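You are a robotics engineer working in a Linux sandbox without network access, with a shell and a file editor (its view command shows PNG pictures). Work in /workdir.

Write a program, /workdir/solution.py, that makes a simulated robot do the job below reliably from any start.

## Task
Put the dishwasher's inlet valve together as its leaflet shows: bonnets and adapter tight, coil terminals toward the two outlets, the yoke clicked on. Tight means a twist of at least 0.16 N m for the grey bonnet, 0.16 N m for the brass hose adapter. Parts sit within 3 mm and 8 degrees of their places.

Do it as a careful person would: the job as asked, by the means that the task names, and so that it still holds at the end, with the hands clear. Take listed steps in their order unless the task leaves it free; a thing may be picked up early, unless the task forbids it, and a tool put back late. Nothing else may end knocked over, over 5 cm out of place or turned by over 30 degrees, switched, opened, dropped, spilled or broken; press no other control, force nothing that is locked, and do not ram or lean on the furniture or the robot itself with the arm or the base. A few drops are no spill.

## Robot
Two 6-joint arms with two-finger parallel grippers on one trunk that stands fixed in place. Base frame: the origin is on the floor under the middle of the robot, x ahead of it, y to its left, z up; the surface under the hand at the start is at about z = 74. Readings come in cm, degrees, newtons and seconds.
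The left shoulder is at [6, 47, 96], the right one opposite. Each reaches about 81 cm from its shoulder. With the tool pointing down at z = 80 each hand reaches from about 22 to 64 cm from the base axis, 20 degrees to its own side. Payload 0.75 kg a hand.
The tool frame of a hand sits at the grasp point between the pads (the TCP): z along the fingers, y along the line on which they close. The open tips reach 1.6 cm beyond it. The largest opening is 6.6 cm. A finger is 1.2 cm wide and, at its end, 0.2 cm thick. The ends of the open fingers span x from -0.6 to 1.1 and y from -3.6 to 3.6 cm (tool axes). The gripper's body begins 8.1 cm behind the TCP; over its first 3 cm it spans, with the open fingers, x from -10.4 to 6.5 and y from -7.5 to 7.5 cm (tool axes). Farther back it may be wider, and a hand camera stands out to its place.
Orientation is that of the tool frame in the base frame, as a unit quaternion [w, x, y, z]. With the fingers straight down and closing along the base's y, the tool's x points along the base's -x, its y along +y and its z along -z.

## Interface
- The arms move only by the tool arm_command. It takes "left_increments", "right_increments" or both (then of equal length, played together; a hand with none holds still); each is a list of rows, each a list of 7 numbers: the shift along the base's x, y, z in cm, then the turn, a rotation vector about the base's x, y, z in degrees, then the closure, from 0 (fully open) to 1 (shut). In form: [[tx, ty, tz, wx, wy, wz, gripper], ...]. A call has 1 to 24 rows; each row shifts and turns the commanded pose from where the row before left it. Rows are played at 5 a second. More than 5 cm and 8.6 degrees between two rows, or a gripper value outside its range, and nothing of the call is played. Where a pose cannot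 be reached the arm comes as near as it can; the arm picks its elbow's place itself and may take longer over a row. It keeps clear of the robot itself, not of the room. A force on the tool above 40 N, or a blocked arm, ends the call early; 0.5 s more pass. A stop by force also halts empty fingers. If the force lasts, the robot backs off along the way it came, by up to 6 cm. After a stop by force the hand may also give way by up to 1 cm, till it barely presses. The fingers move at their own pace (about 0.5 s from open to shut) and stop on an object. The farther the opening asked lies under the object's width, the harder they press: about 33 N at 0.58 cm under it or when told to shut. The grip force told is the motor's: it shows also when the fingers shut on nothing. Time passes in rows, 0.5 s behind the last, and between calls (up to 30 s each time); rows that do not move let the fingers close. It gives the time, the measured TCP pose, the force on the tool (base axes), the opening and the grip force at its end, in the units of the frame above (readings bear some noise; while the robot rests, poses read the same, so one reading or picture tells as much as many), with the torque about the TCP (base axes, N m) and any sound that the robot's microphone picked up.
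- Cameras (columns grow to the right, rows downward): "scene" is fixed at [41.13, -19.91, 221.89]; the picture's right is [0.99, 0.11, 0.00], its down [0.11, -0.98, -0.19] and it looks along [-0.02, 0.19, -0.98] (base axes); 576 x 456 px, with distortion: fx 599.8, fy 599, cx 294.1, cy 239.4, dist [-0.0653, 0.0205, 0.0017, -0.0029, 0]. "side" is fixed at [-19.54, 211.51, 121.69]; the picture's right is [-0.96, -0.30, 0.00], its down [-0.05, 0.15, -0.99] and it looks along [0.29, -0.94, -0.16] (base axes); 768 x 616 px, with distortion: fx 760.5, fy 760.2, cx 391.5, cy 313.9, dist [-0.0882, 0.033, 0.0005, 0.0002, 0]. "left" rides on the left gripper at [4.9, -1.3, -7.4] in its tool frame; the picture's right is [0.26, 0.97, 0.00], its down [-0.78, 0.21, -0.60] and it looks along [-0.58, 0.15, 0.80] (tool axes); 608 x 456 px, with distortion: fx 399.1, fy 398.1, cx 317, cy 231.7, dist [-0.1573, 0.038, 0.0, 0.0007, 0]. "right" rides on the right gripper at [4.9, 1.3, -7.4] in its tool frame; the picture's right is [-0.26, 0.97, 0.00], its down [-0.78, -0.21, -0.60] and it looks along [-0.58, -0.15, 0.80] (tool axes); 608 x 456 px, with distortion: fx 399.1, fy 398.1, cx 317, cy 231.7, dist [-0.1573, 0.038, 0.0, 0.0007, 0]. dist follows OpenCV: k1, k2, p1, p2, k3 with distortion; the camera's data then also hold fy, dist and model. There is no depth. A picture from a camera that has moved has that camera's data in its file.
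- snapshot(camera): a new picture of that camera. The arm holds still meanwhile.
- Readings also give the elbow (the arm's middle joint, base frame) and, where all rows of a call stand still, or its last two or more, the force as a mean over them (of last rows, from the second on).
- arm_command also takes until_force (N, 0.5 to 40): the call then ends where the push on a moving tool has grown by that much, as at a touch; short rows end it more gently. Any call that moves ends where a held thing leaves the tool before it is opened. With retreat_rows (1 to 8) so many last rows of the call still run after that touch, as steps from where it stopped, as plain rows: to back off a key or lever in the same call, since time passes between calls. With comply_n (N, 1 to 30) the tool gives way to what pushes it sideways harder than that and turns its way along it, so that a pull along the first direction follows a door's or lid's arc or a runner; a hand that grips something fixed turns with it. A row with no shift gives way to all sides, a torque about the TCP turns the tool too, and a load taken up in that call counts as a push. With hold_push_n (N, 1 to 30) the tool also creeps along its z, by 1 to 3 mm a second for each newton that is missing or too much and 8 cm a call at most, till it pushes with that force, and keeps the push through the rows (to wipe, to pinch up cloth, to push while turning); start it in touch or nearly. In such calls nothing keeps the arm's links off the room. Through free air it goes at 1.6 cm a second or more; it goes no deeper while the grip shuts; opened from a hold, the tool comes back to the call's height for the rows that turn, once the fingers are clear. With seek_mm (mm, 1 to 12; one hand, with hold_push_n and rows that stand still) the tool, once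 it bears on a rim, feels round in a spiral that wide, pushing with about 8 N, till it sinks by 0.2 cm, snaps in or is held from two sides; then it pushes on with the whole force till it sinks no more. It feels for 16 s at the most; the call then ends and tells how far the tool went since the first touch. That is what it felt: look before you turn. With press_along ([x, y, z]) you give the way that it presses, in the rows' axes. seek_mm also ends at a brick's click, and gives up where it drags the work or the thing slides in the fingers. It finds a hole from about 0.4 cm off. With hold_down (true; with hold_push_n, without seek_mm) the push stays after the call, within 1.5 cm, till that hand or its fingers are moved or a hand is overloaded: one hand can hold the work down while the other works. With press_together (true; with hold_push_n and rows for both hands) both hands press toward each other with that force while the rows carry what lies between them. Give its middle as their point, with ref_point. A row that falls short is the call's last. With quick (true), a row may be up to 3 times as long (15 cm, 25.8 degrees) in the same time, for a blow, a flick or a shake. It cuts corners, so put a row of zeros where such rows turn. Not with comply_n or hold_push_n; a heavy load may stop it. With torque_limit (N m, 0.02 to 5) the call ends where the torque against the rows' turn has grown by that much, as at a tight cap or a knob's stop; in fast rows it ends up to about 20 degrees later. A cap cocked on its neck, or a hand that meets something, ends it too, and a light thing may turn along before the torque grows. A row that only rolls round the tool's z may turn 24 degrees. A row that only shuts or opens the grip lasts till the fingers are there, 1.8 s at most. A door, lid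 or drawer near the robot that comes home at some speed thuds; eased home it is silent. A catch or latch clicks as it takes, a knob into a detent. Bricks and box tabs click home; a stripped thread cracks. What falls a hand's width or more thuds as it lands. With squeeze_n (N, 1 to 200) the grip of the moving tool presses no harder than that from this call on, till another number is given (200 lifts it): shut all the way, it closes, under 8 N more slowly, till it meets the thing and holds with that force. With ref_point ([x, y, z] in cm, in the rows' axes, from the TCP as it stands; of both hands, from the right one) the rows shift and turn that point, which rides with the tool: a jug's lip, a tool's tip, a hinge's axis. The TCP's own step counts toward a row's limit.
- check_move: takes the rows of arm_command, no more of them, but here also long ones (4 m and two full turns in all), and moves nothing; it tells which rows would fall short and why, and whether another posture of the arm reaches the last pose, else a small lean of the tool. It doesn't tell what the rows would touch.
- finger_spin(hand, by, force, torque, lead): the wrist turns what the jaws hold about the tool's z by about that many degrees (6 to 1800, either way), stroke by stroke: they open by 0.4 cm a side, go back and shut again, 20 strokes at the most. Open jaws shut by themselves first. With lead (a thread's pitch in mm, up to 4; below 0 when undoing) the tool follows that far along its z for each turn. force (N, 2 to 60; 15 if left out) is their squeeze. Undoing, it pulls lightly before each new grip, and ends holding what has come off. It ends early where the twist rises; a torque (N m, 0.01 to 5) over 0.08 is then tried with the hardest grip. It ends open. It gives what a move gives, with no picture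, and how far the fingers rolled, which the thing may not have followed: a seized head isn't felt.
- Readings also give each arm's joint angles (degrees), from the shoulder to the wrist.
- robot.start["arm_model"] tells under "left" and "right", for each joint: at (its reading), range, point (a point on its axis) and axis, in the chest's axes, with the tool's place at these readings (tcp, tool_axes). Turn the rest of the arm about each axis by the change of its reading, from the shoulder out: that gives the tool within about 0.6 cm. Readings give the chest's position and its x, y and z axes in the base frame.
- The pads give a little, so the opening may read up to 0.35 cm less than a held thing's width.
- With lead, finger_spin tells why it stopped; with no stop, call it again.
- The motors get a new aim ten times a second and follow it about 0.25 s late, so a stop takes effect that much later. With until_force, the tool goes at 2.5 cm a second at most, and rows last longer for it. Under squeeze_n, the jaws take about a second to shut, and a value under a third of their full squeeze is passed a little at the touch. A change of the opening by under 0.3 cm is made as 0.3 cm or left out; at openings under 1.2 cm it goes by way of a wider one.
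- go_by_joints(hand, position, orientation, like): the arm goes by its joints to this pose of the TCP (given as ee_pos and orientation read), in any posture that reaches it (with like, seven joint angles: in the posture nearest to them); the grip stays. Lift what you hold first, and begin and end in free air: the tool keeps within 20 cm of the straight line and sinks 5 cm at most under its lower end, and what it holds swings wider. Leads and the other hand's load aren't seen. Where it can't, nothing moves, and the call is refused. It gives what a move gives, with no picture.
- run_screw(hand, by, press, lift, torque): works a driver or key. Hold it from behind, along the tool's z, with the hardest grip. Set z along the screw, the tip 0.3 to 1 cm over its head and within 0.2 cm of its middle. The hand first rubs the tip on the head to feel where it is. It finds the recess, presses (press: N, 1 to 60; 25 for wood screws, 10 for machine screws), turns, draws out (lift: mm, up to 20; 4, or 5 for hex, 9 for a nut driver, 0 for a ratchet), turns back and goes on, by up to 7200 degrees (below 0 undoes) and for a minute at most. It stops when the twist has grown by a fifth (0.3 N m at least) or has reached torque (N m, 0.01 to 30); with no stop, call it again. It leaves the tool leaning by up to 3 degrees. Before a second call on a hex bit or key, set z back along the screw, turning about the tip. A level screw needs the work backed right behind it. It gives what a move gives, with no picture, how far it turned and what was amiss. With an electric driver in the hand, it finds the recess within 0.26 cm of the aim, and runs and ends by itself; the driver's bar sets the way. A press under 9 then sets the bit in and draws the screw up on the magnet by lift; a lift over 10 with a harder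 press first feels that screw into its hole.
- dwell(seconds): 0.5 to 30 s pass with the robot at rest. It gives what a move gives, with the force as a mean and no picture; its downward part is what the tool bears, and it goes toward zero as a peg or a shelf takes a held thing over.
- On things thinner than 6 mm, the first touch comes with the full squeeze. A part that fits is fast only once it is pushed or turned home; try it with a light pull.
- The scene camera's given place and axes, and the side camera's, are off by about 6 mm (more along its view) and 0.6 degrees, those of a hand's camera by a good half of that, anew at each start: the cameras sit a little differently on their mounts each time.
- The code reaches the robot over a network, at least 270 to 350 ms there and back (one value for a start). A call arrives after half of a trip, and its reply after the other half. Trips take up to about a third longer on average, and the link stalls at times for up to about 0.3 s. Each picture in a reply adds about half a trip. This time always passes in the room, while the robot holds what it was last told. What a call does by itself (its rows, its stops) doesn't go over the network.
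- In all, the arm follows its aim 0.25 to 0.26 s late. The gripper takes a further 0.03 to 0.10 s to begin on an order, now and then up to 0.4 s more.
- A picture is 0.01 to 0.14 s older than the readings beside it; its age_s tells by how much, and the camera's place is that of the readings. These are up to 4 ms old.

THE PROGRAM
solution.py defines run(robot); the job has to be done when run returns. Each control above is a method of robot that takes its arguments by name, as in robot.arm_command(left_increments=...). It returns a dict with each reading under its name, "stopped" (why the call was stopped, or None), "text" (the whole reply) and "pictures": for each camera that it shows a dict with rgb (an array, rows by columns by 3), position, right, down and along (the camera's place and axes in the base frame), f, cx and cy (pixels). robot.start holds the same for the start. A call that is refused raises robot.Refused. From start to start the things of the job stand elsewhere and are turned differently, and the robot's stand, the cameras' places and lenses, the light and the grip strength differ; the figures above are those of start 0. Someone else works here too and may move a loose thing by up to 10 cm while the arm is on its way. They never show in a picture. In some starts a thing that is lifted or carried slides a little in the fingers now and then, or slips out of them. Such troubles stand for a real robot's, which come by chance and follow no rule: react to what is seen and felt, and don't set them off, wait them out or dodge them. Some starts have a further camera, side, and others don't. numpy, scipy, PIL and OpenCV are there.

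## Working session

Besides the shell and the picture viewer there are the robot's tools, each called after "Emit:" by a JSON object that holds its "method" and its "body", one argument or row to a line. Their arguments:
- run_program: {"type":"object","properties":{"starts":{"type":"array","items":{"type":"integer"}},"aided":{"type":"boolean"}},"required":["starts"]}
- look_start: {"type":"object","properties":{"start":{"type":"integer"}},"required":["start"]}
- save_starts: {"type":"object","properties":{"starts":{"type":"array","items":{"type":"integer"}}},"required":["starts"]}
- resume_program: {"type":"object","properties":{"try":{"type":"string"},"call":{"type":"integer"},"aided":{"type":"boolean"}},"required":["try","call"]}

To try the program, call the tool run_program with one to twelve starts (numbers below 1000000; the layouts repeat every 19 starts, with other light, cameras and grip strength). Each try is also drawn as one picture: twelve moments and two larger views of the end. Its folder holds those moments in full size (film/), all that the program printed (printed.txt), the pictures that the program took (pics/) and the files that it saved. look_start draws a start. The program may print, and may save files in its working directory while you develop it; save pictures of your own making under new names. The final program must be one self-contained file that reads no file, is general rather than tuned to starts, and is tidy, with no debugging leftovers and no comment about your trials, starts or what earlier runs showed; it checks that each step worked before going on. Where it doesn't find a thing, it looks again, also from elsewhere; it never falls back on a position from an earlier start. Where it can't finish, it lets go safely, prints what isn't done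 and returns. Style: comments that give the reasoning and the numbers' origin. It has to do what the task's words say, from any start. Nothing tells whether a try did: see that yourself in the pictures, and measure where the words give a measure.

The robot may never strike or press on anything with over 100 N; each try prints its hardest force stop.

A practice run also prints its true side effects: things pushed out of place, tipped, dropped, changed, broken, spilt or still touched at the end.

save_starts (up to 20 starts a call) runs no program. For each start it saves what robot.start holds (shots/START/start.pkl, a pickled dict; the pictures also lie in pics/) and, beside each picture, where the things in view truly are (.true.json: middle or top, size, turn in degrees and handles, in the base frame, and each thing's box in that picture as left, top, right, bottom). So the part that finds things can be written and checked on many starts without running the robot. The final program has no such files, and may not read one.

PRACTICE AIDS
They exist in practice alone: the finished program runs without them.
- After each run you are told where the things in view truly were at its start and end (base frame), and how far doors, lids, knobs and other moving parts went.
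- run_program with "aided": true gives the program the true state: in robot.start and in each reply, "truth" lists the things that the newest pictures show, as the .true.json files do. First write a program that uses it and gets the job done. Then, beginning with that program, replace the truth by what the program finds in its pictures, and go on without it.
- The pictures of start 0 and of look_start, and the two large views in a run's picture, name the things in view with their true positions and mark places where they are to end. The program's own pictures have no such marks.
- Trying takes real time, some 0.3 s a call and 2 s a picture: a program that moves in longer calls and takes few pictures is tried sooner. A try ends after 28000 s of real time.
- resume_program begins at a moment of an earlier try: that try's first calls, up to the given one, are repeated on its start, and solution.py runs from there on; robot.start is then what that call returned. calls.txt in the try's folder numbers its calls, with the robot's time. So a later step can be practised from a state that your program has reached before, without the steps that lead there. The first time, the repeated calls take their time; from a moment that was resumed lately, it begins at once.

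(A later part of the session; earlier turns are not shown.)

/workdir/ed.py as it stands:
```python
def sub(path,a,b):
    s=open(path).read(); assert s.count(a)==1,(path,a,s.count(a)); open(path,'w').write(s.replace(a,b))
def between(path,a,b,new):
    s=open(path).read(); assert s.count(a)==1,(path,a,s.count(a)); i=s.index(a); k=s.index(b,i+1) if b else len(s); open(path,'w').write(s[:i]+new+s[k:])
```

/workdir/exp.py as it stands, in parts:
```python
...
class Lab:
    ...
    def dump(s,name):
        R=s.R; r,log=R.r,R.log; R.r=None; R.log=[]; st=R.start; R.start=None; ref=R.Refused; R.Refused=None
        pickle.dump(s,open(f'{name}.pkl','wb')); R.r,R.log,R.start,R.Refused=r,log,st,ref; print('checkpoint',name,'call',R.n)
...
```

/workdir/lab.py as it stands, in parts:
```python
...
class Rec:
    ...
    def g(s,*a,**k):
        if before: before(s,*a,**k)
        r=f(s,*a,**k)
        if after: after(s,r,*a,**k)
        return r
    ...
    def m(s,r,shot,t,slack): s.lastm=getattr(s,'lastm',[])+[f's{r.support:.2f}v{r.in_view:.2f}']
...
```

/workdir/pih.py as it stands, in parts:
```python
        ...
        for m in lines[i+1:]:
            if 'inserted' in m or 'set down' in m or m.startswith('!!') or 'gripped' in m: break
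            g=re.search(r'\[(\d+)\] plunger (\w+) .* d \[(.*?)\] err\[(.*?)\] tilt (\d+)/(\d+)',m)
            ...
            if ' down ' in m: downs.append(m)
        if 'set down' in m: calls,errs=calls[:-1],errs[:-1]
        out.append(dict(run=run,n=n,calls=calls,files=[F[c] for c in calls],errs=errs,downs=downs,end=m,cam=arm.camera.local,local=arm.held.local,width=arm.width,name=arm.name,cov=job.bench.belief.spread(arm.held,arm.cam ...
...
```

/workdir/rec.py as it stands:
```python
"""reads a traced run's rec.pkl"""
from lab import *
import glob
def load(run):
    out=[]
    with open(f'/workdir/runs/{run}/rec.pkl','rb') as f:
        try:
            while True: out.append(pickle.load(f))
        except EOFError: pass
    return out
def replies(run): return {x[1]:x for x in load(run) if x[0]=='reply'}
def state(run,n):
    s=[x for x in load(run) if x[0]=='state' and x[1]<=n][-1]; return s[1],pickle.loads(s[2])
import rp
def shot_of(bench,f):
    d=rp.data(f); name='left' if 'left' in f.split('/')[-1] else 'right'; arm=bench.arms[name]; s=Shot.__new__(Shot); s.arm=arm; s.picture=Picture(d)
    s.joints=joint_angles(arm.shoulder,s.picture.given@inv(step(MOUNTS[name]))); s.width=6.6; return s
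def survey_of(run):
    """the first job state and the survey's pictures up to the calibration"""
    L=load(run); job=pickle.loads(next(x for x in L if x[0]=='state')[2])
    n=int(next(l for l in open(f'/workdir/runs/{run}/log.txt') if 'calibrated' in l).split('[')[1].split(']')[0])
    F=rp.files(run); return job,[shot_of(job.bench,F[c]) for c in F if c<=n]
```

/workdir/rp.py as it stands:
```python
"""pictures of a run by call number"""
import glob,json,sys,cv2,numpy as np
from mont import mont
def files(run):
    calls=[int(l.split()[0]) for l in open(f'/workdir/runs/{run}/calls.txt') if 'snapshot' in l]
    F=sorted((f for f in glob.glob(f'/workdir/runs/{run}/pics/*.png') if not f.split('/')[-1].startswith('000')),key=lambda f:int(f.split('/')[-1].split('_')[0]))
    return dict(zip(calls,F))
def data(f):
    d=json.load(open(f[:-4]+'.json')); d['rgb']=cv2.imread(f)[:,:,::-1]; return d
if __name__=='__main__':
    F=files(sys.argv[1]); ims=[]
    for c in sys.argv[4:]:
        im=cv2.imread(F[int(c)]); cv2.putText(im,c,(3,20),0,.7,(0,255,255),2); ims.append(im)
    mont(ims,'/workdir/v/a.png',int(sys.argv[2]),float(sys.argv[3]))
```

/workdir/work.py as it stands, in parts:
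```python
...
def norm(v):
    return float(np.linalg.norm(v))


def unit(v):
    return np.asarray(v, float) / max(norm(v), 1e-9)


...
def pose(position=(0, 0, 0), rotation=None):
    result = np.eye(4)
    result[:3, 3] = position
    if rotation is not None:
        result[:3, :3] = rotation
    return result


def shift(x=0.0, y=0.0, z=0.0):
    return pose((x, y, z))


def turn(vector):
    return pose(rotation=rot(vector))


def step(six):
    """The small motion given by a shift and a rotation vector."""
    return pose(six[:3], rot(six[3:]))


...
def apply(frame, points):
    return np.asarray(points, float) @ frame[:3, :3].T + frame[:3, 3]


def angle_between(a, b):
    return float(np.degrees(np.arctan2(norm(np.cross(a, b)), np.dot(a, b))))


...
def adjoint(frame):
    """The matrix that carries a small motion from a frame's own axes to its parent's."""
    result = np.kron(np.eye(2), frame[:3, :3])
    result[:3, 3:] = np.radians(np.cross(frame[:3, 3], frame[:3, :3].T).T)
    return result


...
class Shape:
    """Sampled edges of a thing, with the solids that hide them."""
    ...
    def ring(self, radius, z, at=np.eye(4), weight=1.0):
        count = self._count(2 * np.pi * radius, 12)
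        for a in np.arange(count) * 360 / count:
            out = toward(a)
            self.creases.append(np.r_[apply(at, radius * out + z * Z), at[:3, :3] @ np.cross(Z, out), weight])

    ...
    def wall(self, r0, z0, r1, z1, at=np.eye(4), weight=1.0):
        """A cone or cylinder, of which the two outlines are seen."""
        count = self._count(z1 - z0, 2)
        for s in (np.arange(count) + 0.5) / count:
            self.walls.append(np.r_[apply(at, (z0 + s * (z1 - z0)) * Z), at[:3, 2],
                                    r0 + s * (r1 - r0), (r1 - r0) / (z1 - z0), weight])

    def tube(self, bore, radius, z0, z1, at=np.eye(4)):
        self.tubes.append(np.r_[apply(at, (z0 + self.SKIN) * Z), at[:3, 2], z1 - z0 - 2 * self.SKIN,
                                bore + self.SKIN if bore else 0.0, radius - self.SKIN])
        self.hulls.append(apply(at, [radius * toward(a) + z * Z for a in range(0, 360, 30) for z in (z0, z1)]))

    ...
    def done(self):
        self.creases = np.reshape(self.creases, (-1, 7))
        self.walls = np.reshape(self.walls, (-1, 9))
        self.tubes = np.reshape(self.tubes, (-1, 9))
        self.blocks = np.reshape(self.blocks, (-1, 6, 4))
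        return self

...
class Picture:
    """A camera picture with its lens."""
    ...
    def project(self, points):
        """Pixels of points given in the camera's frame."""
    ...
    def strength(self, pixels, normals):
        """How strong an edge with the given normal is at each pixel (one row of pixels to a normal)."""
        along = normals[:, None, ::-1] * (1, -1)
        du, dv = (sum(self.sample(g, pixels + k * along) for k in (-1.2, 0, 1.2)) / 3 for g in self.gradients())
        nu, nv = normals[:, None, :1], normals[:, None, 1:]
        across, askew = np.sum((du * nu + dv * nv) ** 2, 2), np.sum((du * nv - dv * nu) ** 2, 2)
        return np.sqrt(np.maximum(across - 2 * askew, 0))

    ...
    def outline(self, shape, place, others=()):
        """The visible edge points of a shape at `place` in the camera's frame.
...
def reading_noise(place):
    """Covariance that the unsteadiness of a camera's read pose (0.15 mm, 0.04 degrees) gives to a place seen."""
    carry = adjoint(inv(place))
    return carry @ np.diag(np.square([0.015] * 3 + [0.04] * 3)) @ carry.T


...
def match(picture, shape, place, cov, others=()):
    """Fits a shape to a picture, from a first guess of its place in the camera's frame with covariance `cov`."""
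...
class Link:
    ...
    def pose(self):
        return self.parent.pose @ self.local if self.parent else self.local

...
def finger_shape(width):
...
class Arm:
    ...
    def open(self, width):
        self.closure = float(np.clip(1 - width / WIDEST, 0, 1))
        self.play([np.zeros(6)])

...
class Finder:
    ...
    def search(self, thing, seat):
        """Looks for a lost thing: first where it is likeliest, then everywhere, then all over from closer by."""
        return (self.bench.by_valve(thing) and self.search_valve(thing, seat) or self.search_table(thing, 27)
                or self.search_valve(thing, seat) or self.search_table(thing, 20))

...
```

```bash
cd /workdir; cat > pn.py <<'E'
from rec import *
import multiprocessing as mp
D=pickle.load(open('pih.pkl','rb'))
def shp(R=.595,z0=.08,z1=3.15,r=.34,zt=3.92,wf=2,wl=1,wh=.4,wt=.5,ws=.7,wst=.3):
    s=Shape(.15); s.tube(0,R,z0,z1); s.wall(R,z0,R,1.6,weight=wl); s.wall(R,1.6,R,z1,weight=wh); s.ring(R,z0,weight=wf); s.ring(R,z1,weight=wt)
    s.tube(0,r,z1+.05,zt); s.wall(r,z1+.05,r,zt,weight=ws); s.ring(r,zt,weight=wst); return s.done()
V=dict(old=(PLUNGER.shape,0,0),new=(shp(),0,0),ray=(shp(),1,0),ray0=(shp(wst=0),1,0),multi=(shp(),1,1))
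SL=np.array([0.06,0.01,0.1,0.5,2.5,0.5])
def seq(d,Ps,shape,ray,multi):
    local=d['local'].copy(); cov=d['cov'].copy(); oth=[(finger_shape(round(d['width'],1)),inv(d['cam']))]; out=[]
    for P in Ps:
        ax=adjoint(inv(local)@pose(PAD)); own=lambda s:ax@np.diag(np.square(s))@ax.T; place=inv(d['cam'])@local
        M=lambda s,pl=place:match(P,shape,pl,2*cov+own(s)+reading_noise(place),oth)
        seen=M(SL); strayed=SL; sup=[seen.support]; jump=0
        if multi:
            if seen.support<.62:
                alts=[M(SL*[2,1,1.5,2,2,2],inv(d['cam'])@shift(z=dz)@pose(PAD)@turn(t*Y)@pose(-PAD)@local) for dz,t in [(z,0) for z in (-.35,.35,.7,1.05)]+[(0,t) for t in (-36,-24,-12,12,24,36)]]
                w=max(alts,key=lambda m:m.support); sup.append(w.support)
                if w.support>seen.support+.12: seen,strayed,jump=w,3*SL,1
        else:
          for f in (5,14):
            if seen.support<.62:
                w=M(f*SL); sup.append(w.support); short=f==5 and norm((w.place-place)[:3,3])<.85
                if w.support>seen.support+(.12 if short else .25): seen,strayed,jump=w,.6*f*SL,1
        if seen.support>.27:
            I=seen.information; e=six(inv(place)@seen.place)
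            if ray and not jump:
                eye=inv(place)[:3,3]; u=unit(PLUNGER.middle-eye); u=np.r_[u,0,0,0]; I=np.linalg.solve(np.eye(6)+I@np.outer(u,u)*1.0,I)
            if np.sqrt(abs(e@np.linalg.solve(np.eye(6)+I@cov,I)@e))>3.5: cov=cov+own(2*strayed)
            K=cov@np.linalg.solve(np.eye(6)+I@cov,I); local=local@step(K@e); cov=cov-K@cov
        dz=(inv(d['local'])@local)[:3,:3]@PLUNGER.middle+(inv(d['local'])@local)[:3,3]-PLUNGER.middle
        out.append((dz[2]*10,(inv(d['local'])@local)[0,3]*10,angle_between(local[:3,2],d['local'][:3,2]),jump,sup[0],max(sup)))
    return np.array(out)
def one(d):
    cv2.setNumThreads(1); Ps=[Picture(rp.data(f)) for f in d['files']]
    true=np.cumsum([e[0][2] for e in d['errs']])-np.array([e[1][2] for e in d['errs']])
    return true,{k:seq(d,Ps,*v) for k,v in V.items()}
if __name__=='__main__':
    D=[d for d in D if d['calls']]
    with mp.Pool(2) as p: R=p.map(one,D)
    pickle.dump((D,R),open('pn.pkl','wb'))
    for k in V:
        calm=[(t,r[k]) for t,r in R if np.abs(t).max()<2.5]
        ez=np.array([np.abs(a[:,0]-t).max() for t,a in calm]); print(k,len(calm),'z err',np.percentile(ez,[50,90,97,100]),'tilt',np.percentile([a[:,2].max() for t,a in calm],[50,90,97,100]),'jumps',sum(a[:,3].any() for t,a in calm),'support',np.percentile(np.concatenate([a[:,4] for t,a in calm]),[0,2,10,50]))
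    for d,(t,r) in zip(D,R):
        if np.abs(t).max()>=2.5:
            print(d['run'],d['n'],'true',t.round(1),[e[3] for e in d['errs']])
            for k in V: print('    %-6s'%k,r[k][:,0].round(1),r[k][:,2].round(0),r[k][:1,4:].round(2))
E
time python3 pn.py
```

```text
old 88 z err [1.07 2.82 4.9  8.06] tilt [ 0.81  3.59  9.42 25.67] jumps 1 support [0.4  0.52 0.58 0.65]
new 88 z err [1.14 2.56 4.4  9.19] tilt [ 2.08  5.11  7.61 11.68] jumps 2 support [0.34 0.43 0.52 0.65]
ray 88 z err [0.94 2.4  3.82 7.88] tilt [ 2.07  5.6   8.01 11.59] jumps 1 support [0.34 0.43 0.52 0.64]
ray0 88 z err [0.89 2.23 2.97 6.2 ] tilt [ 1.82  5.93  7.52 20.22] jumps 4 support [0.35 0.43 0.53 0.66]
multi 88 z err [ 0.97  2.4   6.44 13.29] tilt [ 2.2   6.5  14.6  31.65] jumps 7 support [0.34 0.43 0.52 0.64]
044_start32 553 true [ 9.8 10.9 10.8 11. ] [1, 12, 12, 12]
    old    [-1.3  0.8  1.1  1.1] [2. 3. 3. 3.] [[0.54 0.54]]
    new    [-2.4 -3.4 -4.2 -4.6] [14. 14. 14. 14.] [[0.3  0.48]]
    ray    [-2.4 -0.3 -0.4  0.4] [14. 14. 14. 10.] [[0.3  0.48]]
    ray0   [-1.2  0.4  0.6  1. ] [10. 14. 14. 14.] [[0.32 0.51]]
    multi  [ 9.7 10.  10.1 10.1] [10. 10. 10. 10.] [[0.3  0.65]]
044_start32 743 true [3.  3.4 3.2 3. ] [2, 1, 0, 0]
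    old    [2.3 2.4 2.5 2.6] [0. 1. 1. 1.] [[0.74 0.74]]
    new    [-0.3 -0.1  0.   0.1] [3. 3. 3. 3.] [[0.59 0.6 ]]
    ray    [-0.   0.1  0.2  0.2] [3. 3. 3. 3.] [[0.59 0.6 ]]
    ray0   [0.4 0.4 0.4 0.5] [2. 2. 2. 2.] [[0.62 0.62]]
    multi  [-0.   0.1  0.2  0.2] [3. 3. 3. 3.] [[0.59 0.61]]
044_start36 549 true [-0.2  2.2  2.2  2.8  2.9] [1, 5, 1, 1, 0]
    old    [2.  2.2 2.1 2.1 2. ] [5. 0. 0. 0. 0.] [[0.54 0.62]]
    new    [1.6 2.  2.3 2.1 2.3] [ 8. 11. 11. 11. 14.] [[0.46 0.46]]
    ray    [ 2.6  2.7  2.9 -2.8 -2.6] [8. 9. 9. 1. 1.] [[0.46 0.46]]
    ray0   [ 2.6  1.  -0.   0.5  0.7] [8. 9. 3. 3. 2.] [[0.45 0.47]]
    multi  [2.6 3.2 3.  2.4 2.1] [ 8. 34. 34. 34. 34.] [[0.46 0.56]]
050_start63 426 true [ 0.9  0.6  0.1  0.6 -0.9 -0.6 -1.2  0.1  3.7  3.8] [0, 0, 10, 14, 6, 12, 13, 19, 41, 40]
    old    [ 0.6  0.8 -0.4 -0.3 -1.  -1.3 -1.6 -1.4 -1.8 -1.8] [ 0.  0.  0.  3.  3.  3.  3.  9. 12. 12.] [[0.66 0.66]]
    new    [-0.2 -0.6 -0.5 -1.1  0.2 -3.6 -5.4 -7.6 -7.5 -7.6] [ 5.  5.  5.  3.  2.  2.  1.  6. 14. 19.] [[0.52 0.62]]
    ray    [ 0.4  0.5  0.3 -0.7 -2.  -1.8 -2.7 -3.5 -1.9 -3.7] [ 5.  5.  2.  2.  3.  4.  4.  7. 13. 12.] [[0.52 0.62]]
    ray0   [ 0.7  0.8  0.8  0.   0.5  0.1  0.2 -1.6  1.4 -2.4] [ 4.  4.  4.  3.  4.  4.  4.  4. 10. 10.] [[0.51 0.64]]
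    multi  [  0.4   0.5   0.3  -0.7  -2.   -1.8  -2.7  -3.5 -16.7 -17.7] [ 5.  5.  2.  2.  3.  4.  4.  7. 20. 20.] [[0.52 0.59]]
052_start68 753 true [1.9 2.2 2.  2.1 1.9 1.8 2.4 2.6 2.3] [1, 1, 2, 2, 2, 2, 2, 2, 1]
    old    [0.4 0.7 0.8 0.8 0.9 1.  1.  1.1 0.7] [ 2.  2.  2.  2.  2.  2.  2.  2. 11.] [[0.7 0.7]]
    new    [-1.2 -1.5 -1.  -0.8 -0.7 -0.6 -0.5 -0.5  0.6] [4. 4. 5. 5. 5. 5. 5. 5. 7.] [[0.56 0.56]]
    ray    [-0.3 -0.2  1.3  1.5  1.6  1.6  1.7  1.7  2.6] [2. 3. 0. 1. 1. 0. 1. 1. 3.] [[0.56 0.56]]
    ray0   [0.7 0.7 0.7 0.7 0.7 0.7 0.7 0.7 4.1] [1. 1. 1. 1. 1. 1. 1. 1. 1.] [[0.53 0.56]]
    multi  [-0.3 -0.2  1.3  1.5  1.6  1.6  1.7  1.7  2.6] [2. 3. 0. 1. 1. 0. 1. 1. 3.] [[0.56 0.57]]
052_start69 713 true [-2.  -2.7] [3, 19]
    old    [-3.7 -6.3] [ 2. 22.] [[0.33 0.55]]
    new    [-1.8 -1.8] [3. 4.] [[0.35 0.39]]
    ray    [-2.7 -1.9] [3. 4.] [[0.35 0.39]]
    ray0   [-1.7 -2.2] [19. 23.] [[0.35 0.62]]
    multi  [-4.9 -4.8] [23. 23.] [[0.35 0.7 ]]
real	2m18.777s
user	3m59.076s
sys	0m0.929s
```

```bash
cd /workdir; sed -i "s/if 'inserted' in m or 'set down' in m or/if 'inserted' in m or '] set down' in m or/; s/if 'set down' in m: calls/if '] set down' in m: calls/" pih.py; python3 pih.py; cat > po.py <<'E'
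from rec import *
from pn import shp,D
import multiprocessing as mp
def good(d): return len(d['calls'])>1 and all(abs(e[1][2])<1.5 and np.abs(e[0]).max()<1.5 and e[3]<=2 for e in d['errs'])
def prof(d):
    cv2.setNumThreads(1)
    ins='inserted' in d['end']
    P=Picture(rp.data(d['files'][-2 if ins else 0])); place=inv(d['cam'])@d['local']; oth=[(finger_shape(round(d['width'],1)),inv(d['cam']))]
    # only shifts across the view are fitted, by the foot and the lower walls
    cov=np.diag(np.square([.1,.1,.001,.01,.01,.01]))
    m=match(P,shp(wh=.01,wt=.01,ws=.01,wst=.01),place,cov,oth)
    _,pts,px,nr,w=P.outline(shp(wst=1),m.place,oth); eye=inv(m.place)[:3,3]
    axis_px=P.project(apply(m.place,pts*[0,0,1])); sg=np.sign(np.sum((px-axis_px)*nr,1)); nr=nr*sg[:,None]
    off=np.arange(-8,8.1,.5); S=P.strength(px[:,None]+off[:,None]*nr[:,None],nr)
    near=(pts[:,:2]@unit(eye[:2]))/np.linalg.norm(pts[:,:2],axis=1); z=pts[:,2]
    G_={'foot':(z<.09)&(near>.5),'wall_low':(z>.1)&(z<1.5),'top_near':(abs(z-3.15)<.01)&(near>.7),'top_side':(abs(z-3.15)<.01)&(abs(near)<.3),'spr_wall':(z>3.2)&(z<3.9),'spr_near':(z>3.91)&(near>.6),'spr_far':(z>3.91)&(near<-.6)}
    sh=(inv(place)@m.place)[:3,3]
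    return {k:np.clip(S[g],0,12).mean(0) for k,g in G_.items() if g.any()},m.support,ins,sh@unit(eye*[1,1,0])*10,angle_between(eye-PLUNGER.middle,Z)
if __name__=='__main__':
    with mp.Pool(2) as p: R=p.map(prof,[d for d in D if good(d)])
    np.set_printoptions(precision=1,linewidth=250)
    for ins in (True,False):
        Q=[r for r in R if r[2]==ins]; print(ins,len(Q),'support',np.percentile([r[1] for r in Q],[0,10,50,90])*10,'foot toward camera mm',np.percentile([r[3] for r in Q],[0,10,25,50,75,90,100]),'view',np.percentile([r[4] for r in Q],[0,10,50,90]))
        print(' '*9,np.arange(-8,8.1,.5)[2:-2])
        for k in Q[0][0]: print('%-9s'%k,np.mean([r[0][k] for r in Q if k in r[0]],0)[2:-2])
E
python3 po.py
```

```text
143
True 52 support [5.4 6.1 8.1 9. ] foot toward camera mm [-1.4 -0.9 -0.5  0.   0.7  1.9  3. ] view [ 7.2 26.3 28.  30.2]
          [-7.  -6.5 -6.  -5.5 -5.  -4.5 -4.  -3.5 -3.  -2.5 -2.  -1.5 -1.  -0.5  0.   0.5  1.   1.5  2.   2.5  3.   3.5  4.   4.5  5.   5.5  6.   6.5  7. ]
foot      [ 2.3  2.3  2.2  2.2  2.1  2.   2.1  2.3  2.8  4.   7.1 10.  10.7 10.9 11.  10.9 10.6  9.8  7.4  4.7  3.3  2.7  2.6  2.7  3.   3.4  3.8  4.1  4.2]
wall_low  [1.1 1.2 1.2 1.2 1.2 1.4 1.7 2.  2.4 2.7 3.8 5.9 7.9 8.8 8.9 8.4 7.6 6.  4.5 3.6 3.2 3.  2.8 2.7 2.6 2.5 2.4 2.2 2.3]
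top_near  [3.1 3.9 4.5 5.3 6.  6.3 5.8 4.8 3.6 2.6 1.7 1.4 1.5 1.5 1.5 1.6 1.5 1.5 1.5 1.4 1.4 1.3 1.2 1.  0.9 0.8 0.7 0.6 0.6]
top_side  [4.8 4.6 4.1 3.3 2.7 2.3 2.1 2.5 3.1 3.6 4.2 4.6 4.6 4.4 3.9 3.1 2.5 2.3 2.6 3.2 3.5 3.4 3.3 3.3 3.1 2.7 2.4 1.9 1.5]
spr_wall  [4.5 4.7 5.  5.2 5.3 5.5 5.4 5.2 5.1 5.  5.1 5.7 6.2 6.6 6.5 6.1 5.7 5.1 4.3 3.4 2.8 2.5 2.3 1.9 1.5 1.2 1.2 1.2 1.2]
spr_near  [5.  4.9 5.  5.2 5.4 5.3 5.1 5.  5.6 5.9 6.7 6.5 5.9 5.6 5.1 5.6 5.9 5.2 5.1 4.7 4.5 4.8 4.5 4.2 3.8 3.5 3.6 3.5 3.5]
spr_far   [6.6 6.3 6.6 6.1 6.3 6.  6.2 5.9 5.5 6.1 6.5 7.2 7.1 7.1 6.8 7.1 6.9 6.  5.3 4.4 3.8 3.  2.6 2.5 2.2 1.9 2.  2.  1.7]
False 26 support [3.9 4.9 7.6 8.5] foot toward camera mm [-1.5 -1.1 -0.8 -0.5 -0.   0.1  0.7] view [ 6.5 21.9 28.4 31.3]
          [-7.  -6.5 -6.  -5.5 -5.  -4.5 -4.  -3.5 -3.  -2.5 -2.  -1.5 -1.  -0.5  0.   0.5  1.   1.5  2.   2.5  3.   3.5  4.   4.5  5.   5.5  6.   6.5  7. ]
foot      [1.4 1.5 1.6 1.7 1.8 1.9 2.  2.  2.  2.4 3.2 4.7 6.6 7.9 8.3 7.8 6.1 3.7 1.7 0.6 0.3 0.3 0.3 0.3 0.3 0.3 0.4 0.4 0.4]
wall_low  [1.  1.  1.  1.  1.1 1.3 1.5 1.8 2.2 2.7 3.4 5.  7.  7.8 7.7 7.2 5.8 3.8 2.6 2.4 2.8 3.  2.8 2.6 2.3 1.8 1.5 1.  0.8]
top_near  [3.  2.9 3.6 4.8 6.  6.9 7.  6.6 6.1 5.  3.8 2.3 1.4 1.2 1.2 1.4 1.3 1.2 1.2 1.1 1.1 1.  1.  1.  0.8 0.7 0.7 0.6 0.5]
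top_side  [7.8 7.8 6.8 5.6 4.2 3.2 2.7 2.6 2.7 2.8 3.6 3.8 4.  4.  3.5 2.9 2.4 2.  1.9 2.3 2.3 2.7 3.1 3.3 3.  3.  2.8 2.6 2.4]
spr_wall  [3.3 3.7 4.4 5.  5.1 5.3 5.6 5.7 5.8 5.6 6.2 6.8 7.6 7.6 7.2 7.  6.7 6.5 5.8 5.  4.5 3.9 3.5 3.  2.4 2.  1.7 1.3 1.1]
spr_near  [4.7 4.1 4.3 4.6 5.  5.2 5.7 5.6 5.4 6.7 6.4 6.5 6.4 6.5 6.5 6.2 6.1 5.6 5.6 5.9 6.1 5.7 5.9 5.6 4.9 5.  5.9 5.6 5.5]
spr_far   [7.  6.9 6.8 7.4 6.5 7.2 7.3 6.8 6.8 8.4 8.1 8.1 8.  7.9 7.  6.3 5.1 4.6 4.  3.3 2.7 1.8 1.2 0.6 0.6 0.7 0.7 0.8 0.9]
```

```bash
cd /workdir; cat > pq.py <<'E'
from rec import *
from pn import D
from po import good
import multiprocessing as mp
def shp(R=.595,z0=.08,Rf=.595,z1=3.28,Rt=.575,r=.34,zt=3.92,wf=2,wl=1,wh=.4,wt=1,ws=.7,wst=.01):
    s=Shape(.15); s.tube(0,min(R,Rf,Rt),z0,z1); s.wall(R,z0,R,1.6,weight=wl); s.wall(R,1.6,R,z1,weight=wh); s.ring(Rf,z0,weight=wf); s.ring(Rt,z1,weight=wt)
    s.tube(0,r,z1+.05,zt); s.wall(r,z1+.05,r,zt,weight=ws); s.ring(r,zt,weight=wst); return s.done()
E_=[d for d in D if good(d)]
E_=[d for d in E_ if angle_between((inv(d['local'])@d['cam'])[:3,3]-PLUNGER.middle,Z)>20]
VAR=[{}]+[{k:v} for k,vs in dict(z1=(3.2,3.24,3.32,3.36),Rt=(.54,.56,.595),R=(.575,.585,.605),Rf=(.56,.58,.61),z0=(0,.16),r=(.32,.36)).items() for v in vs]
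S=[shp(**v) for v in VAR]
def one(d):
    cv2.setNumThreads(1)
    P=Picture(rp.data(d['files'][-2 if 'inserted' in d['end'] else 0])); place=inv(d['cam'])@d['local']; oth=[(finger_shape(round(d['width'],1)),inv(d['cam']))]
    ax=adjoint(inv(d['local'])@pose(PAD)); cov=ax@np.diag(np.square([.1,.05,.02,.5,1.5,.1]))@ax.T
    out=[]
    for s in S:
        m=match(P,s,place,cov,oth); e=six(pose(-PAD)@d['cam']@m.place@inv(d['local'])@pose(PAD)); out.append((m.support,e[0]*10,e[4]))
    return out
if __name__=='__main__':
    with mp.Pool(2) as p: R=np.array(p.map(one,E_))
    print(R.shape)
    for i,v in enumerate(VAR): print(v,'support %.3f'%R[:,i,0].mean(),'x %.2f sd %.2f'%(np.median(R[:,i,1]),R[:,i,1].std()),'tilt %.2f sd %.2f'%(np.median(R[:,i,2]),R[:,i,2].std()))
E
python3 pq.py
```

```text
(74, 18, 3)
{} support 0.565 x -0.11 sd 1.02 tilt 0.19 sd 0.64
{'z1': 3.2} support 0.563 x -0.19 sd 1.07 tilt 0.78 sd 0.79
{'z1': 3.24} support 0.568 x -0.09 sd 1.05 tilt 0.51 sd 0.72
{'z1': 3.32} support 0.570 x -0.11 sd 0.92 tilt -0.13 sd 0.60
{'z1': 3.36} support 0.564 x -0.04 sd 0.96 tilt -0.27 sd 0.73
{'Rt': 0.54} support 0.579 x -0.04 sd 0.75 tilt -0.26 sd 0.93
{'Rt': 0.56} support 0.576 x -0.11 sd 0.89 tilt 0.12 sd 0.67
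{'Rt': 0.595} support 0.561 x -0.25 sd 1.03 tilt 0.49 sd 0.99
{'R': 0.575} support 0.545 x -0.03 sd 1.03 tilt 0.17 sd 0.72
{'R': 0.585} support 0.555 x -0.11 sd 1.00 tilt 0.13 sd 0.64
{'R': 0.605} support 0.565 x -0.21 sd 0.97 tilt 0.18 sd 0.68
{'Rf': 0.56} support 0.533 x 0.06 sd 0.95 tilt 0.81 sd 0.81
{'Rf': 0.58} support 0.557 x -0.11 sd 1.00 tilt 0.48 sd 0.74
{'Rf': 0.61} support 0.569 x -0.20 sd 1.01 tilt -0.06 sd 0.88
{'z0': 0} support 0.554 x -0.13 sd 1.11 tilt -0.24 sd 0.77
{'z0': 0.16} support 0.574 x 0.06 sd 1.01 tilt 0.60 sd 0.71
{'r': 0.32} support 0.563 x -0.11 sd 1.00 tilt 0.35 sd 0.71
{'r': 0.36} support 0.557 x -0.05 sd 1.02 tilt 0.04 sd 0.79
```

```bash
cd /workdir; python3 - <<'E'
from ed import *
between('pn.py','def shp(','SL=','''def shp(R=.6,z0=.1,Rf=.6,z1=3.3,Rt=.56,r=.335,zt=3.92,wf=2,wl=1,wh=.4,wt=1,ws=.7,wst=.3):
    s=Shape(.15); s.tube(0,min(R,Rf,Rt),z0,z1); s.wall(R,z0,R,1.6,weight=wl); s.wall(R,1.6,R,z1,weight=wh); s.ring(Rf,z0,weight=wf); s.ring(Rt,z1,weight=wt)
    s.tube(0,r,z1+.05,zt); s.wall(r,z1+.05,r,zt,weight=ws); s.ring(r,zt,weight=wst); return s.done()
V=dict(old=(PLUNGER.shape,0,0),new=(shp(),0,0),ray=(shp(),1,0),ray1=(shp(wst=.7,ws=1.2),1,0),multi=(shp(wst=.7,ws=1.2),1,1))
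''')
E
grep -n "SL=" pn.py | head -3; time python3 pn.py
```

```text
8:SL=np.array([0.06,0.01,0.1,0.5,2.5,0.5])
old 129 z err [1.01 2.52 4.56 8.06] tilt [ 0.92  3.43  8.57 25.67] jumps 2 support [0.09 0.52 0.57 0.65]
new 129 z err [0.92 1.97 3.59 6.36] tilt [ 1.12  5.21  8.02 12.71] jumps 1 support [0.09 0.36 0.44 0.6 ]
ray 129 z err [0.94 2.39 3.19 4.85] tilt [ 1.41  5.27  7.88 12.77] jumps 4 support [0.09 0.35 0.45 0.6 ]
ray1 129 z err [0.86 1.88 2.72 4.51] tilt [ 0.86  4.69  6.77 12.83] jumps 1 support [0.1  0.38 0.47 0.6 ]
multi 129 z err [0.86 2.13 3.31 6.89] tilt [ 0.95  4.82  8.79 18.45] jumps 9 support [0.06 0.38 0.47 0.6 ]
043_start23 124 true [-1.9 -1.9 -2.7] [0, 0, 1]
    old    [0.1 0.1 0.1] [0. 0. 0.] [[0.68 0.68]]
    new    [-0.7 -1.  -2.1] [2. 2. 5.] [[0.47 0.47]]
    ray    [-0.2 -0.2  0.6] [2. 2. 0.] [[0.47 0.47]]
    ray1   [-0.2 -0.2 -0.2] [2. 2. 2.] [[0.49 0.49]]
    multi  [-0.2 -0.2 -0.2] [2. 2. 2.] [[0.49 0.54]]
044_start32 553 true [ 9.8 10.9 10.8 11. ] [1, 12, 12, 12]
    old    [-1.3  0.8  1.1  1.1] [2. 3. 3. 3.] [[0.54 0.54]]
    new    [-2.3 -2.6 -2.7 -2.8] [12. 13. 13. 13.] [[0.32 0.6 ]]
    ray    [-2.3 -1.8 -1.6 -1.5] [12. 13. 13. 13.] [[0.32 0.6 ]]
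    ray1   [2.8 8.6 8.9 9. ] [ 3.  8. 10. 10.] [[0.36 0.57]]
    multi  [8.6 9.  9.  9.1] [10. 10. 10. 10.] [[0.36 0.6 ]]
044_start32 743 true [3.  3.4 3.2 3. ] [2, 1, 0, 0]
    old    [2.3 2.4 2.5 2.6] [0. 1. 1. 1.] [[0.74 0.74]]
    new    [1.5 1.6 1.7 1.9] [1. 1. 1. 1.] [[0.57 0.57]]
    ray    [1.5 1.6 1.6 1.7] [1. 1. 1. 1.] [[0.57 0.57]]
    ray1   [1.5 1.7 1.7 1.7] [1. 1. 1. 1.] [[0.59 0.59]]
    multi  [1.5 1.7 1.7 1.7] [1. 1. 1. 1.] [[0.59 0.59]]
044_start36 549 true [-0.2  2.2  2.2  2.8  2.9] [1, 5, 1, 1, 0]
    old    [2.  2.2 2.1 2.1 2. ] [5. 0. 0. 0. 0.] [[0.54 0.62]]
    new    [0.3 0.3 0.2 0.1 0.1] [0. 0. 0. 0. 0.] [[0.39 0.39]]
    ray    [0.3 0.3 0.3 0.3 0.3] [0. 0. 0. 0. 0.] [[0.39 0.39]]
    ray1   [0.3 0.3 0.3 0.3 0.4] [0. 0. 0. 0. 0.] [[0.41 0.49]]
    multi  [0.3 0.3 0.3 0.3 0.4] [0. 0. 0. 0. 0.] [[0.41 0.49]]
044_start42 133 true [-10.6 -10.9  -6.5] [1, 5, 15]
    old    [0.3 1.1 1.7] [5. 6. 4.] [[0.53 0.76]]
    new    [-1.7 -6.8 -7.7] [2. 5. 3.] [[0.43 0.5 ]]
    ray    [-2.3 -4.1 -4.7] [3. 0. 2.] [[0.43 0.5 ]]
    ray1   [-2.9 -4.  -4.7] [4. 1. 2.] [[0.46 0.46]]
    multi  [ -9.9 -10.4 -10.3] [1. 1. 4.] [[0.46 0.6 ]]
044_start43 931 true [-15.2 -15.1  -9.9] [0, 2, 26]
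    old    [-0.7 -2.8  0. ] [ 2.  5. 11.] [[0.33 0.54]]
    new    [2.5 2.5 3. ] [4. 4. 3.] [[0.28 0.38]]
    ray    [2.7 3.1 3.5] [4. 4. 2.] [[0.28 0.38]]
    ray1   [3.2 4.4 4.2] [4. 6. 8.] [[0.32 0.39]]
    multi  [1.  1.5 2.5] [25. 25. 29.] [[0.32 0.47]]
050_start63 426 true [ 0.9  0.6  0.1  0.6 -0.9 -0.6 -1.2  0.1  3.7  3.8] [0, 0, 10, 14, 6, 12, 13, 19, 41, 40]
    old    [ 0.6  0.8 -0.4 -0.3 -1.  -1.3 -1.6 -1.4 -1.8 -1.8] [ 0.  0.  0.  3.  3.  3.  3.  9. 12. 12.] [[0.66 0.66]]
    new    [ 1.1  1.2  1.2  0.8  0.3  0.2  0.1 -0.2 -0.1  0.9] [ 0.  1.  1.  3.  4.  4.  4.  8. 27. 23.] [[0.55 0.63]]
    ray    [ 1.2  1.3  1.4  0.1 -0.1 -0.1 -0.1 -0.   0.6  0.9] [ 1.  1.  1.  7.  4.  4.  4.  9. 21. 21.] [[0.55 0.63]]
    ray1   [ 0.6  0.6 -0.   0.1  0.5  0.2  0.3  0.1  1.2  0.7] [ 3.  3.  1.  1.  5.  5.  5.  9. 21. 21.] [[0.48 0.58]]
    multi  [ 0.6  0.6 -0.   0.1  0.5  0.2  0.3  0.1  1.2  0.7] [ 3.  3.  1.  1.  5.  5.  5.  9. 21. 21.] [[0.48 0.6 ]]
052_start44 1082 true [ 0.3 -2.9 -2.5] [90, 175, 176]
    old    [ 0.1 -0.1 -0.1] [4. 4. 4.] [[0.54 0.56]]
    new    [ 0.  -0.6 -0.4] [0. 2. 2.] [[0.16 0.33]]
    ray    [ 0.  -1.   5.7] [0. 3. 2.] [[0.16 0.33]]
    ray1   [ 0.  -1.  -0.4] [0. 2. 4.] [[0.16 0.33]]
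    multi  [ 1.6 -0.8 -0.6] [39.  7.  8.] [[0.16 0.35]]
052_start60 455 true [-7.  -7.2 -7. ] [0, 0, 2]
    old    [-4.5 -4.5 -5. ] [1. 2. 3.] [[0.88 0.88]]
    new    [1.4 2.6 4. ] [3. 3. 1.] [[0.56 0.62]]
    ray    [0.5 1.2 2.7] [3. 2. 1.] [[0.56 0.62]]
    ray1   [ 0.5 -4.9 -5. ] [3. 3. 3.] [[0.54 0.6 ]]
    multi  [-5.5 -5.5 -5.5] [3. 3. 3.] [[0.54 0.74]]
052_start65 788 true [6.  6.4 6.6] [90, 90, 91]
    old    [1.7 2.  2. ] [1. 1. 1.] [[0.53 0.61]]
    new    [1.8 2.  2.1] [1. 1. 1.] [[0.44 0.44]]
    ray    [1.4 1.4 1.5] [1. 1. 1.] [[0.44 0.44]]
    ray1   [1.4 1.4 1.3] [1. 1. 1.] [[0.45 0.52]]
    multi  [1.4 1.4 1.3] [1. 1. 1.] [[0.45 0.53]]
052_start66 132 true [5.1 5.  4.6 5.  4.9 5.3 5.3 4.4] [0, 0, 1, 1, 1, 1, 1, 1]
    old    [0.7 0.6 0.8 0.9 0.9 1.  1.1 1.1] [1. 1. 1. 1. 1. 1. 1. 1.] [[0.69 0.69]]
    new    [ 0.3  0.5  0.1  0.3 -1.2 -1.2 -1.2 -1.1] [1. 1. 1. 1. 4. 4. 4. 4.] [[0.64 0.64]]
    ray    [0.1 0.2 0.2 0.2 0.2 0.2 0.2 0.2] [0. 0. 0. 0. 0. 0. 1. 1.] [[0.64 0.64]]
    ray1   [0.1 0.2 0.2 0.2 0.2 0.2 0.2 0.2] [0. 0. 0. 0. 0. 0. 0. 0.] [[0.65 0.65]]
    multi  [0.1 0.2 0.2 0.2 0.2 0.2 0.2 0.2] [0. 0. 0. 0. 0. 0. 0. 0.] [[0.65 0.65]]
052_start67 374 true [ -8.9 -10.8 -10.3  -8.9] [0, 23, 29, 43]
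    old    [ 0.5 -0.8  1.2  2.1] [23. 25. 25. 25.] [[0.39 0.65]]
    new    [ -4.2  -9.5  -9.7 -11.9] [ 5.  2.  2. 10.] [[0.39 0.55]]
    ray    [ -4.9  -7.   -7.2 -10.6] [ 5.  2.  1. 21.] [[0.39 0.55]]
    ray1   [-5.4 -6.9 -7.3 -7.7] [ 4.  0.  1. 12.] [[0.39 0.53]]
    multi  [-10.1 -10.1 -10.  -10.9] [ 2.  2.  2. 17.] [[0.39 0.56]]
052_start68 753 true [1.9 2.2 2.  2.1 1.9 1.8 2.4 2.6 2.3] [1, 1, 2, 2, 2, 2, 2, 2, 1]
    old    [0.4 0.7 0.8 0.8 0.9 1.  1.  1.1 0.7] [ 2.  2.  2.  2.  2.  2.  2.  2. 11.] [[0.7 0.7]]
    new    [0.1 0.2 0.3 0.3 0.3 0.4 0.4 0.4 1.3] [1. 2. 2. 2. 2. 2. 2. 2. 5.] [[0.5 0.5]]
    ray    [0.2 0.2 0.3 0.3 0.3 0.3 0.3 0.3 1.2] [1. 1. 2. 2. 2. 2. 2. 2. 5.] [[0.5 0.5]]
    ray1   [0.2 0.3 0.3 0.3 0.3 0.3 0.3 0.3 1.2] [1. 2. 2. 2. 2. 2. 2. 2. 5.] [[0.53 0.53]]
    multi  [0.2 0.3 0.3 0.3 0.3 0.3 0.3 0.3 1.2] [1. 2. 2. 2. 2. 2. 2. 2. 5.] [[0.53 0.55]]
052_start69 713 true [-2.  -2.7] [3, 19]
    old    [-3.7 -6.3] [ 2. 22.] [[0.33 0.55]]
    new    [-1.1 -4.1] [20. 23.] [[0.31 0.54]]
    ray    [-1.1 -2.8] [20. 22.] [[0.31 0.54]]
    ray1   [-2.6 -3.7] [20. 22.] [[0.46 0.63]]
    multi  [-2.4 -3.4] [20. 22.] [[0.46 0.62]]
real	4m10.751s
user	7m7.089s
sys	0m0.784s
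```

```bash
cd /workdir; cat > pr.py <<'E'
from rec import *
import re
import multiprocessing as mp
from pn import shp,D,SL
S=shp(wst=.7,ws=1.2)
def seq(d,Ps,shape,mode):
    local=d['local'].copy(); cov=d['cov'].copy(); oth=[(finger_shape(round(d['width'],1)),inv(d['cam']))]; out=[]
    for P in Ps:
        ax=adjoint(inv(local)@pose(PAD)); own=lambda s:ax@np.diag(np.square(s))@ax.T; place=inv(d['cam'])@local
        M=lambda s,pl=place:match(P,shape,pl,2*cov+own(s)+reading_noise(place),oth)
        seen=M(SL); strayed=SL; s0=seen.support; jump=0; alt=[0,0,0]
        if seen.support<.62:
            W=[max((M(SL*1.5,inv(d['cam'])@shift(z=dz)@local) for dz in (-1.05,-.7,-.35,.35,.7,1.05,1.4)),key=lambda m:m.support),M(5*SL),M(14*SL)]
            alt=[w.support-s0 for w in W]
            merit=[a-t for a,t in zip(alt,mode)]; k=int(np.argmax(merit))
            if merit[k]>0: seen,strayed,jump=W[k],(3,3,8)[k]*SL,k+1
        if seen.support>.27:
            I=seen.information; e=six(inv(place)@seen.place)
            if not jump:
                eye=inv(place)[:3,3]; u=unit(PLUNGER.middle-eye); u=np.r_[u,0,0,0]; I=np.linalg.solve(np.eye(6)+I@np.outer(u,u)*1.0,I)
            if np.sqrt(abs(e@np.linalg.solve(np.eye(6)+I@cov,I)@e))>3.5: cov=cov+own(2*strayed)
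            K=cov@np.linalg.solve(np.eye(6)+I@cov,I); local=local@step(K@e); cov=cov-K@cov
        rel=inv(d['local'])@local
        out.append(((apply(rel,PLUNGER.middle)-PLUNGER.middle)[2]*10,rel[0,3]*10,angle_between(local[:3,2],d['local'][:3,2]),jump,s0,*alt))
    return np.array(out)
def one(d):
    cv2.setNumThreads(1); Ps=[Picture(rp.data(f)) for f in d['files']]
    true=np.cumsum([e[0][2] for e in d['errs']])-np.array([e[1][2] for e in d['errs']])
    return true,seq(d,Ps,S,(.12,.15,.25))
if __name__=='__main__':
    D=[d for d in D if d['calls']]
    with mp.Pool(2) as p: R=p.map(one,D)
    pickle.dump((D,R),open('pr.pkl','wb'))
E
time python3 pr.py; cat > prs.py <<'E'
from rec import *
import re
D,R=pickle.load(open('pr.pkl','rb'))
pre=[];post=[]
for d,(t,a) in zip(D,R):
    dn=[int(re.search(r'\[(\d+)\]',m)[1]) for m in d['downs']]; first=dn[0] if dn else 1e9
    for i,c in enumerate(d['calls']):
        row=(abs(a[i,0]-t[i]),a[i,2],a[i,4],d['errs'][i][3])
        if np.abs(t).max()<2.5: (pre if c<first else post).append(row)
        if a[i,3] or max(a[i,5:7])>.1 or (c<first and a[i,2]>4 and (i==0 or a[i-1,2]<4)): print(d['run'],c,'after' if c-1 in dn else 'first' if i==0 else '',d['end'].split(']')[1][:9],'true z %.1f tilt %d'%(t[i],d['errs'][i][3]),'est z %.1f x %.1f tilt %.0f jump %d'%tuple(a[i,:4]),a[i,4:])
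for n,A in (('pre',pre),('post',post)): print(n,len(A),np.percentile(A,[2,50,90,97,100],axis=0).T)
E
python3 prs.py
```

```text
043_start21 397 first  inserted true z 0.9 tilt 1 est z -0.8 x 1.3 tilt 4 jump 0 [ 0.48  0.    0.01 -0.07]
043_start23 542   inserted true z 0.0 tilt 1 est z -0.6 x -0.5 tilt 4 jump 0 [ 0.58  0.05 -0.01 -0.01]
043_start24 396   inserted true z -0.7 tilt 0 est z -1.7 x -2.1 tilt 5 jump 0 [0.55 0.05 0.01 0.02]
043_start25 517   inserted true z 0.0 tilt 1 est z -1.0 x -6.0 tilt 9 jump 2 [0.5  0.16 0.19 0.06]
043_start31 432 first  inserted true z 0.4 tilt 0 est z 0.2 x -0.4 tilt 1 jump 0 [ 0.6   0.12 -0.   -0.  ]
043_start31 457 first  inserted true z 0.9 tilt 0 est z -0.9 x -6.6 tilt 7 jump 0 [ 0.49  0.04 -0.02  0.02]
044_start32 555 first  inserted true z 9.8 tilt 1 est z 9.0 x -8.0 tilt 10 jump 1 [0.36 0.25 0.21 0.13]
044_start36 624 first  inserted true z 0.7 tilt 90 est z -2.0 x 2.7 tilt 7 jump 0 [0.67 0.   0.   0.  ]
044_start36 727 first  set down true z -0.5 tilt 90 est z -0.7 x -2.1 tilt 4 jump 0 [ 0.48  0.04 -0.02 -0.24]
044_start36 733   set down true z -0.3 tilt 90 est z -0.4 x -1.4 tilt 4 jump 0 [ 0.44 -0.    0.01 -0.02]
044_start42 135 first  set down true z -10.6 tilt 1 est z -11.9 x 0.8 tilt 0 jump 1 [ 0.46  0.16 -0.14 -0.03]
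044_start42 141   set down true z -6.5 tilt 15 est z -11.8 x -1.7 tilt 4 jump 0 [ 0.59 -0.03 -0.14 -0.05]
044_start42 589 first  inserted true z -0.4 tilt 90 est z -5.3 x -0.9 tilt 2 jump 1 [ 0.42  0.14 -0.1  -0.03]
044_start43 386   set down true z 0.5 tilt 1 est z -0.2 x 1.6 tilt 5 jump 0 [0.62 0.   0.   0.  ]
044_start43 933 first  set down true z -15.2 tilt 0 est z 3.2 x 2.3 tilt 4 jump 0 [ 0.32  0.11  0.07 -0.1 ]
044_start43 935   set down true z -15.1 tilt 2 est z -13.5 x -0.5 tilt 1 jump 1 [ 0.33  0.31 -0.03 -0.2 ]
044_start43 941   set down true z -9.9 tilt 26 est z -6.5 x 2.4 tilt 2 jump 1 [0.22 0.17 0.16 0.17]
044_start43 999 first  set down true z -0.2 tilt 91 est z -1.8 x 2.5 tilt 6 jump 0 [ 0.57 -0.   -0.03 -0.03]
050_start44 428   inserted true z -0.9 tilt 2 est z 1.0 x -1.1 tilt 4 jump 0 [0.66 0.   0.   0.  ]
050_start48 403   inserted true z 0.5 tilt 1 est z -0.2 x 0.6 tilt 5 jump 0 [ 0.6   0.04 -0.02 -0.45]
050_start56 511   inserted true z 0.4 tilt 0 est z 0.0 x 0.5 tilt 0 jump 1 [0.53 0.14 0.11 0.11]
050_start59 387   inserted true z 0.1 tilt 2 est z -3.6 x -3.5 tilt 5 jump 0 [0.51 0.08 0.02 0.02]
050_start63 428 first  inserted true z 0.9 tilt 0 est z 0.6 x -2.0 tilt 3 jump 0 [0.48 0.11 0.07 0.1 ]
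050_start63 433   inserted true z 0.1 tilt 10 est z -0.0 x -1.5 tilt 1 jump 0 [0.51 0.1  0.02 0.02]
050_start63 719 first  inserted true z 0.4 tilt 0 est z -9.6 x -11.8 tilt 14 jump 1 [ 0.38  0.15 -0.12 -0.14]
052_start44 967   set down true z 0.2 tilt 1 est z -4.7 x 3.9 tilt 2 jump 1 [ 0.42  0.12  0.03 -0.25]
052_start44 973   set down true z 0.2 tilt 2 est z -4.0 x 3.4 tilt 5 jump 0 [0.43 0.05 0.01 0.01]
052_start44 1045 first  set down true z 0.1 tilt 98 est z -0.2 x -9.2 tilt 7 jump 1 [ 0.35  0.19  0.21 -0.1 ]
052_start44 1084 first  set down true z 0.3 tilt 90 est z -5.1 x 9.8 tilt 2 jump 1 [0.16 0.18 0.13 0.17]
052_start44 1087   set down true z -2.9 tilt 175 est z -3.8 x 11.3 tilt 3 jump 0 [0.31 0.07 0.11 0.12]
052_start44 1090   set down true z -2.5 tilt 176 est z 6.0 x 8.7 tilt 12 jump 2 [0.25 0.08 0.18 0.17]
052_start60 457 first  set down true z -7.0 tilt 0 est z -8.6 x 0.0 tilt 2 jump 1 [ 0.54  0.2   0.06 -0.01]
052_start65 828 first  set down true z -0.2 tilt 90 est z 1.3 x 1.8 tilt 6 jump 0 [0.68 0.   0.   0.  ]
052_start67 351   inserted true z 0.6 tilt 2 est z 0.1 x 1.2 tilt 3 jump 0 [0.54 0.04 0.1  0.1 ]
052_start67 376 first  set down true z -8.9 tilt 0 est z -10.6 x 1.7 tilt 1 jump 1 [ 0.39  0.19  0.14 -0.18]
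052_start67 387   set down true z -8.9 tilt 43 est z -10.7 x -6.3 tilt 16 jump 1 [0.29 0.24 0.24 0.23]
052_start69 715 first  Setback: true z -2.0 tilt 3 est z -2.6 x 2.2 tilt 20 jump 2 [ 0.46 -0.03  0.17 -0.15]
pre 496 [[  0.02   0.47   1.61   2.94   9.98]
 [  0.07   0.55   3.65   6.77  13.54]
 [  0.38   0.6    0.67   0.7    0.73]
 [  0.     1.     3.    90.   111.  ]]
post 62 [[ 0.01  0.94  2.34  2.97  3.23]
 [ 0.13  2.26  7.79  8.33  8.41]
 [ 0.48  0.61  0.68  0.7   0.71]
 [ 0.    1.    4.9   7.17 20.  ]]
real	1m35.546s
user	2m51.466s
sys	0m0.592s
```

```bash
cd /workdir; cat > pv2.py <<'E'
from rec import *
from pr import S
D,R=pickle.load(open('pr.pkl','rb')); ims=[]
for run,c in [('043_start25',517),('043_start31',457),('050_start63',719),('050_start59',387),('052_start44',967),('044_start42',589),('043_start24',396),('050_start48',403),('043_start21',397),('044_start32',555),('052_start44',1045),('044_start43',933)]:
    d=next(d for d in D if d['run']==run and c in d['calls'])
    P=Picture(rp.data(d['files'][d['calls'].index(c)])); place=inv(d['cam'])@d['local']
    m=P.project(apply(place,PLUNGER.middle)).astype(int); r=75
    im=cv2.copyMakeBorder(P.rgb[:,:,::-1],r,r,r,r,0)[m[1]:m[1]+2*r,m[0]+25:m[0]+2*r-25]; im=cv2.resize(im,None,fx=2.2,fy=2.2,interpolation=cv2.INTER_CUBIC)
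    for u in P.outline(S,place,[(finger_shape(round(d['width'],1)),inv(d['cam']))])[2]:
        q=((u-m+(r-25,r)+.5)*2.2).astype(int); cv2.circle(im,tuple(q.tolist()),1,(255,0,255),-1)
    cv2.putText(im,run[:3]+run[-2:]+' %d v%.0f'%(c,angle_between(inv(place)[:3,3]-PLUNGER.middle,Z)),(3,18),0,.55,(0,255,255),1); ims.append(im)
cv2.imwrite('v/a.png',np.vstack([np.hstack(ims[i:i+6]) for i in (0,6)]))
E
rm -f v/a.png; python3 pv2.py
```

```text
(no output)
```

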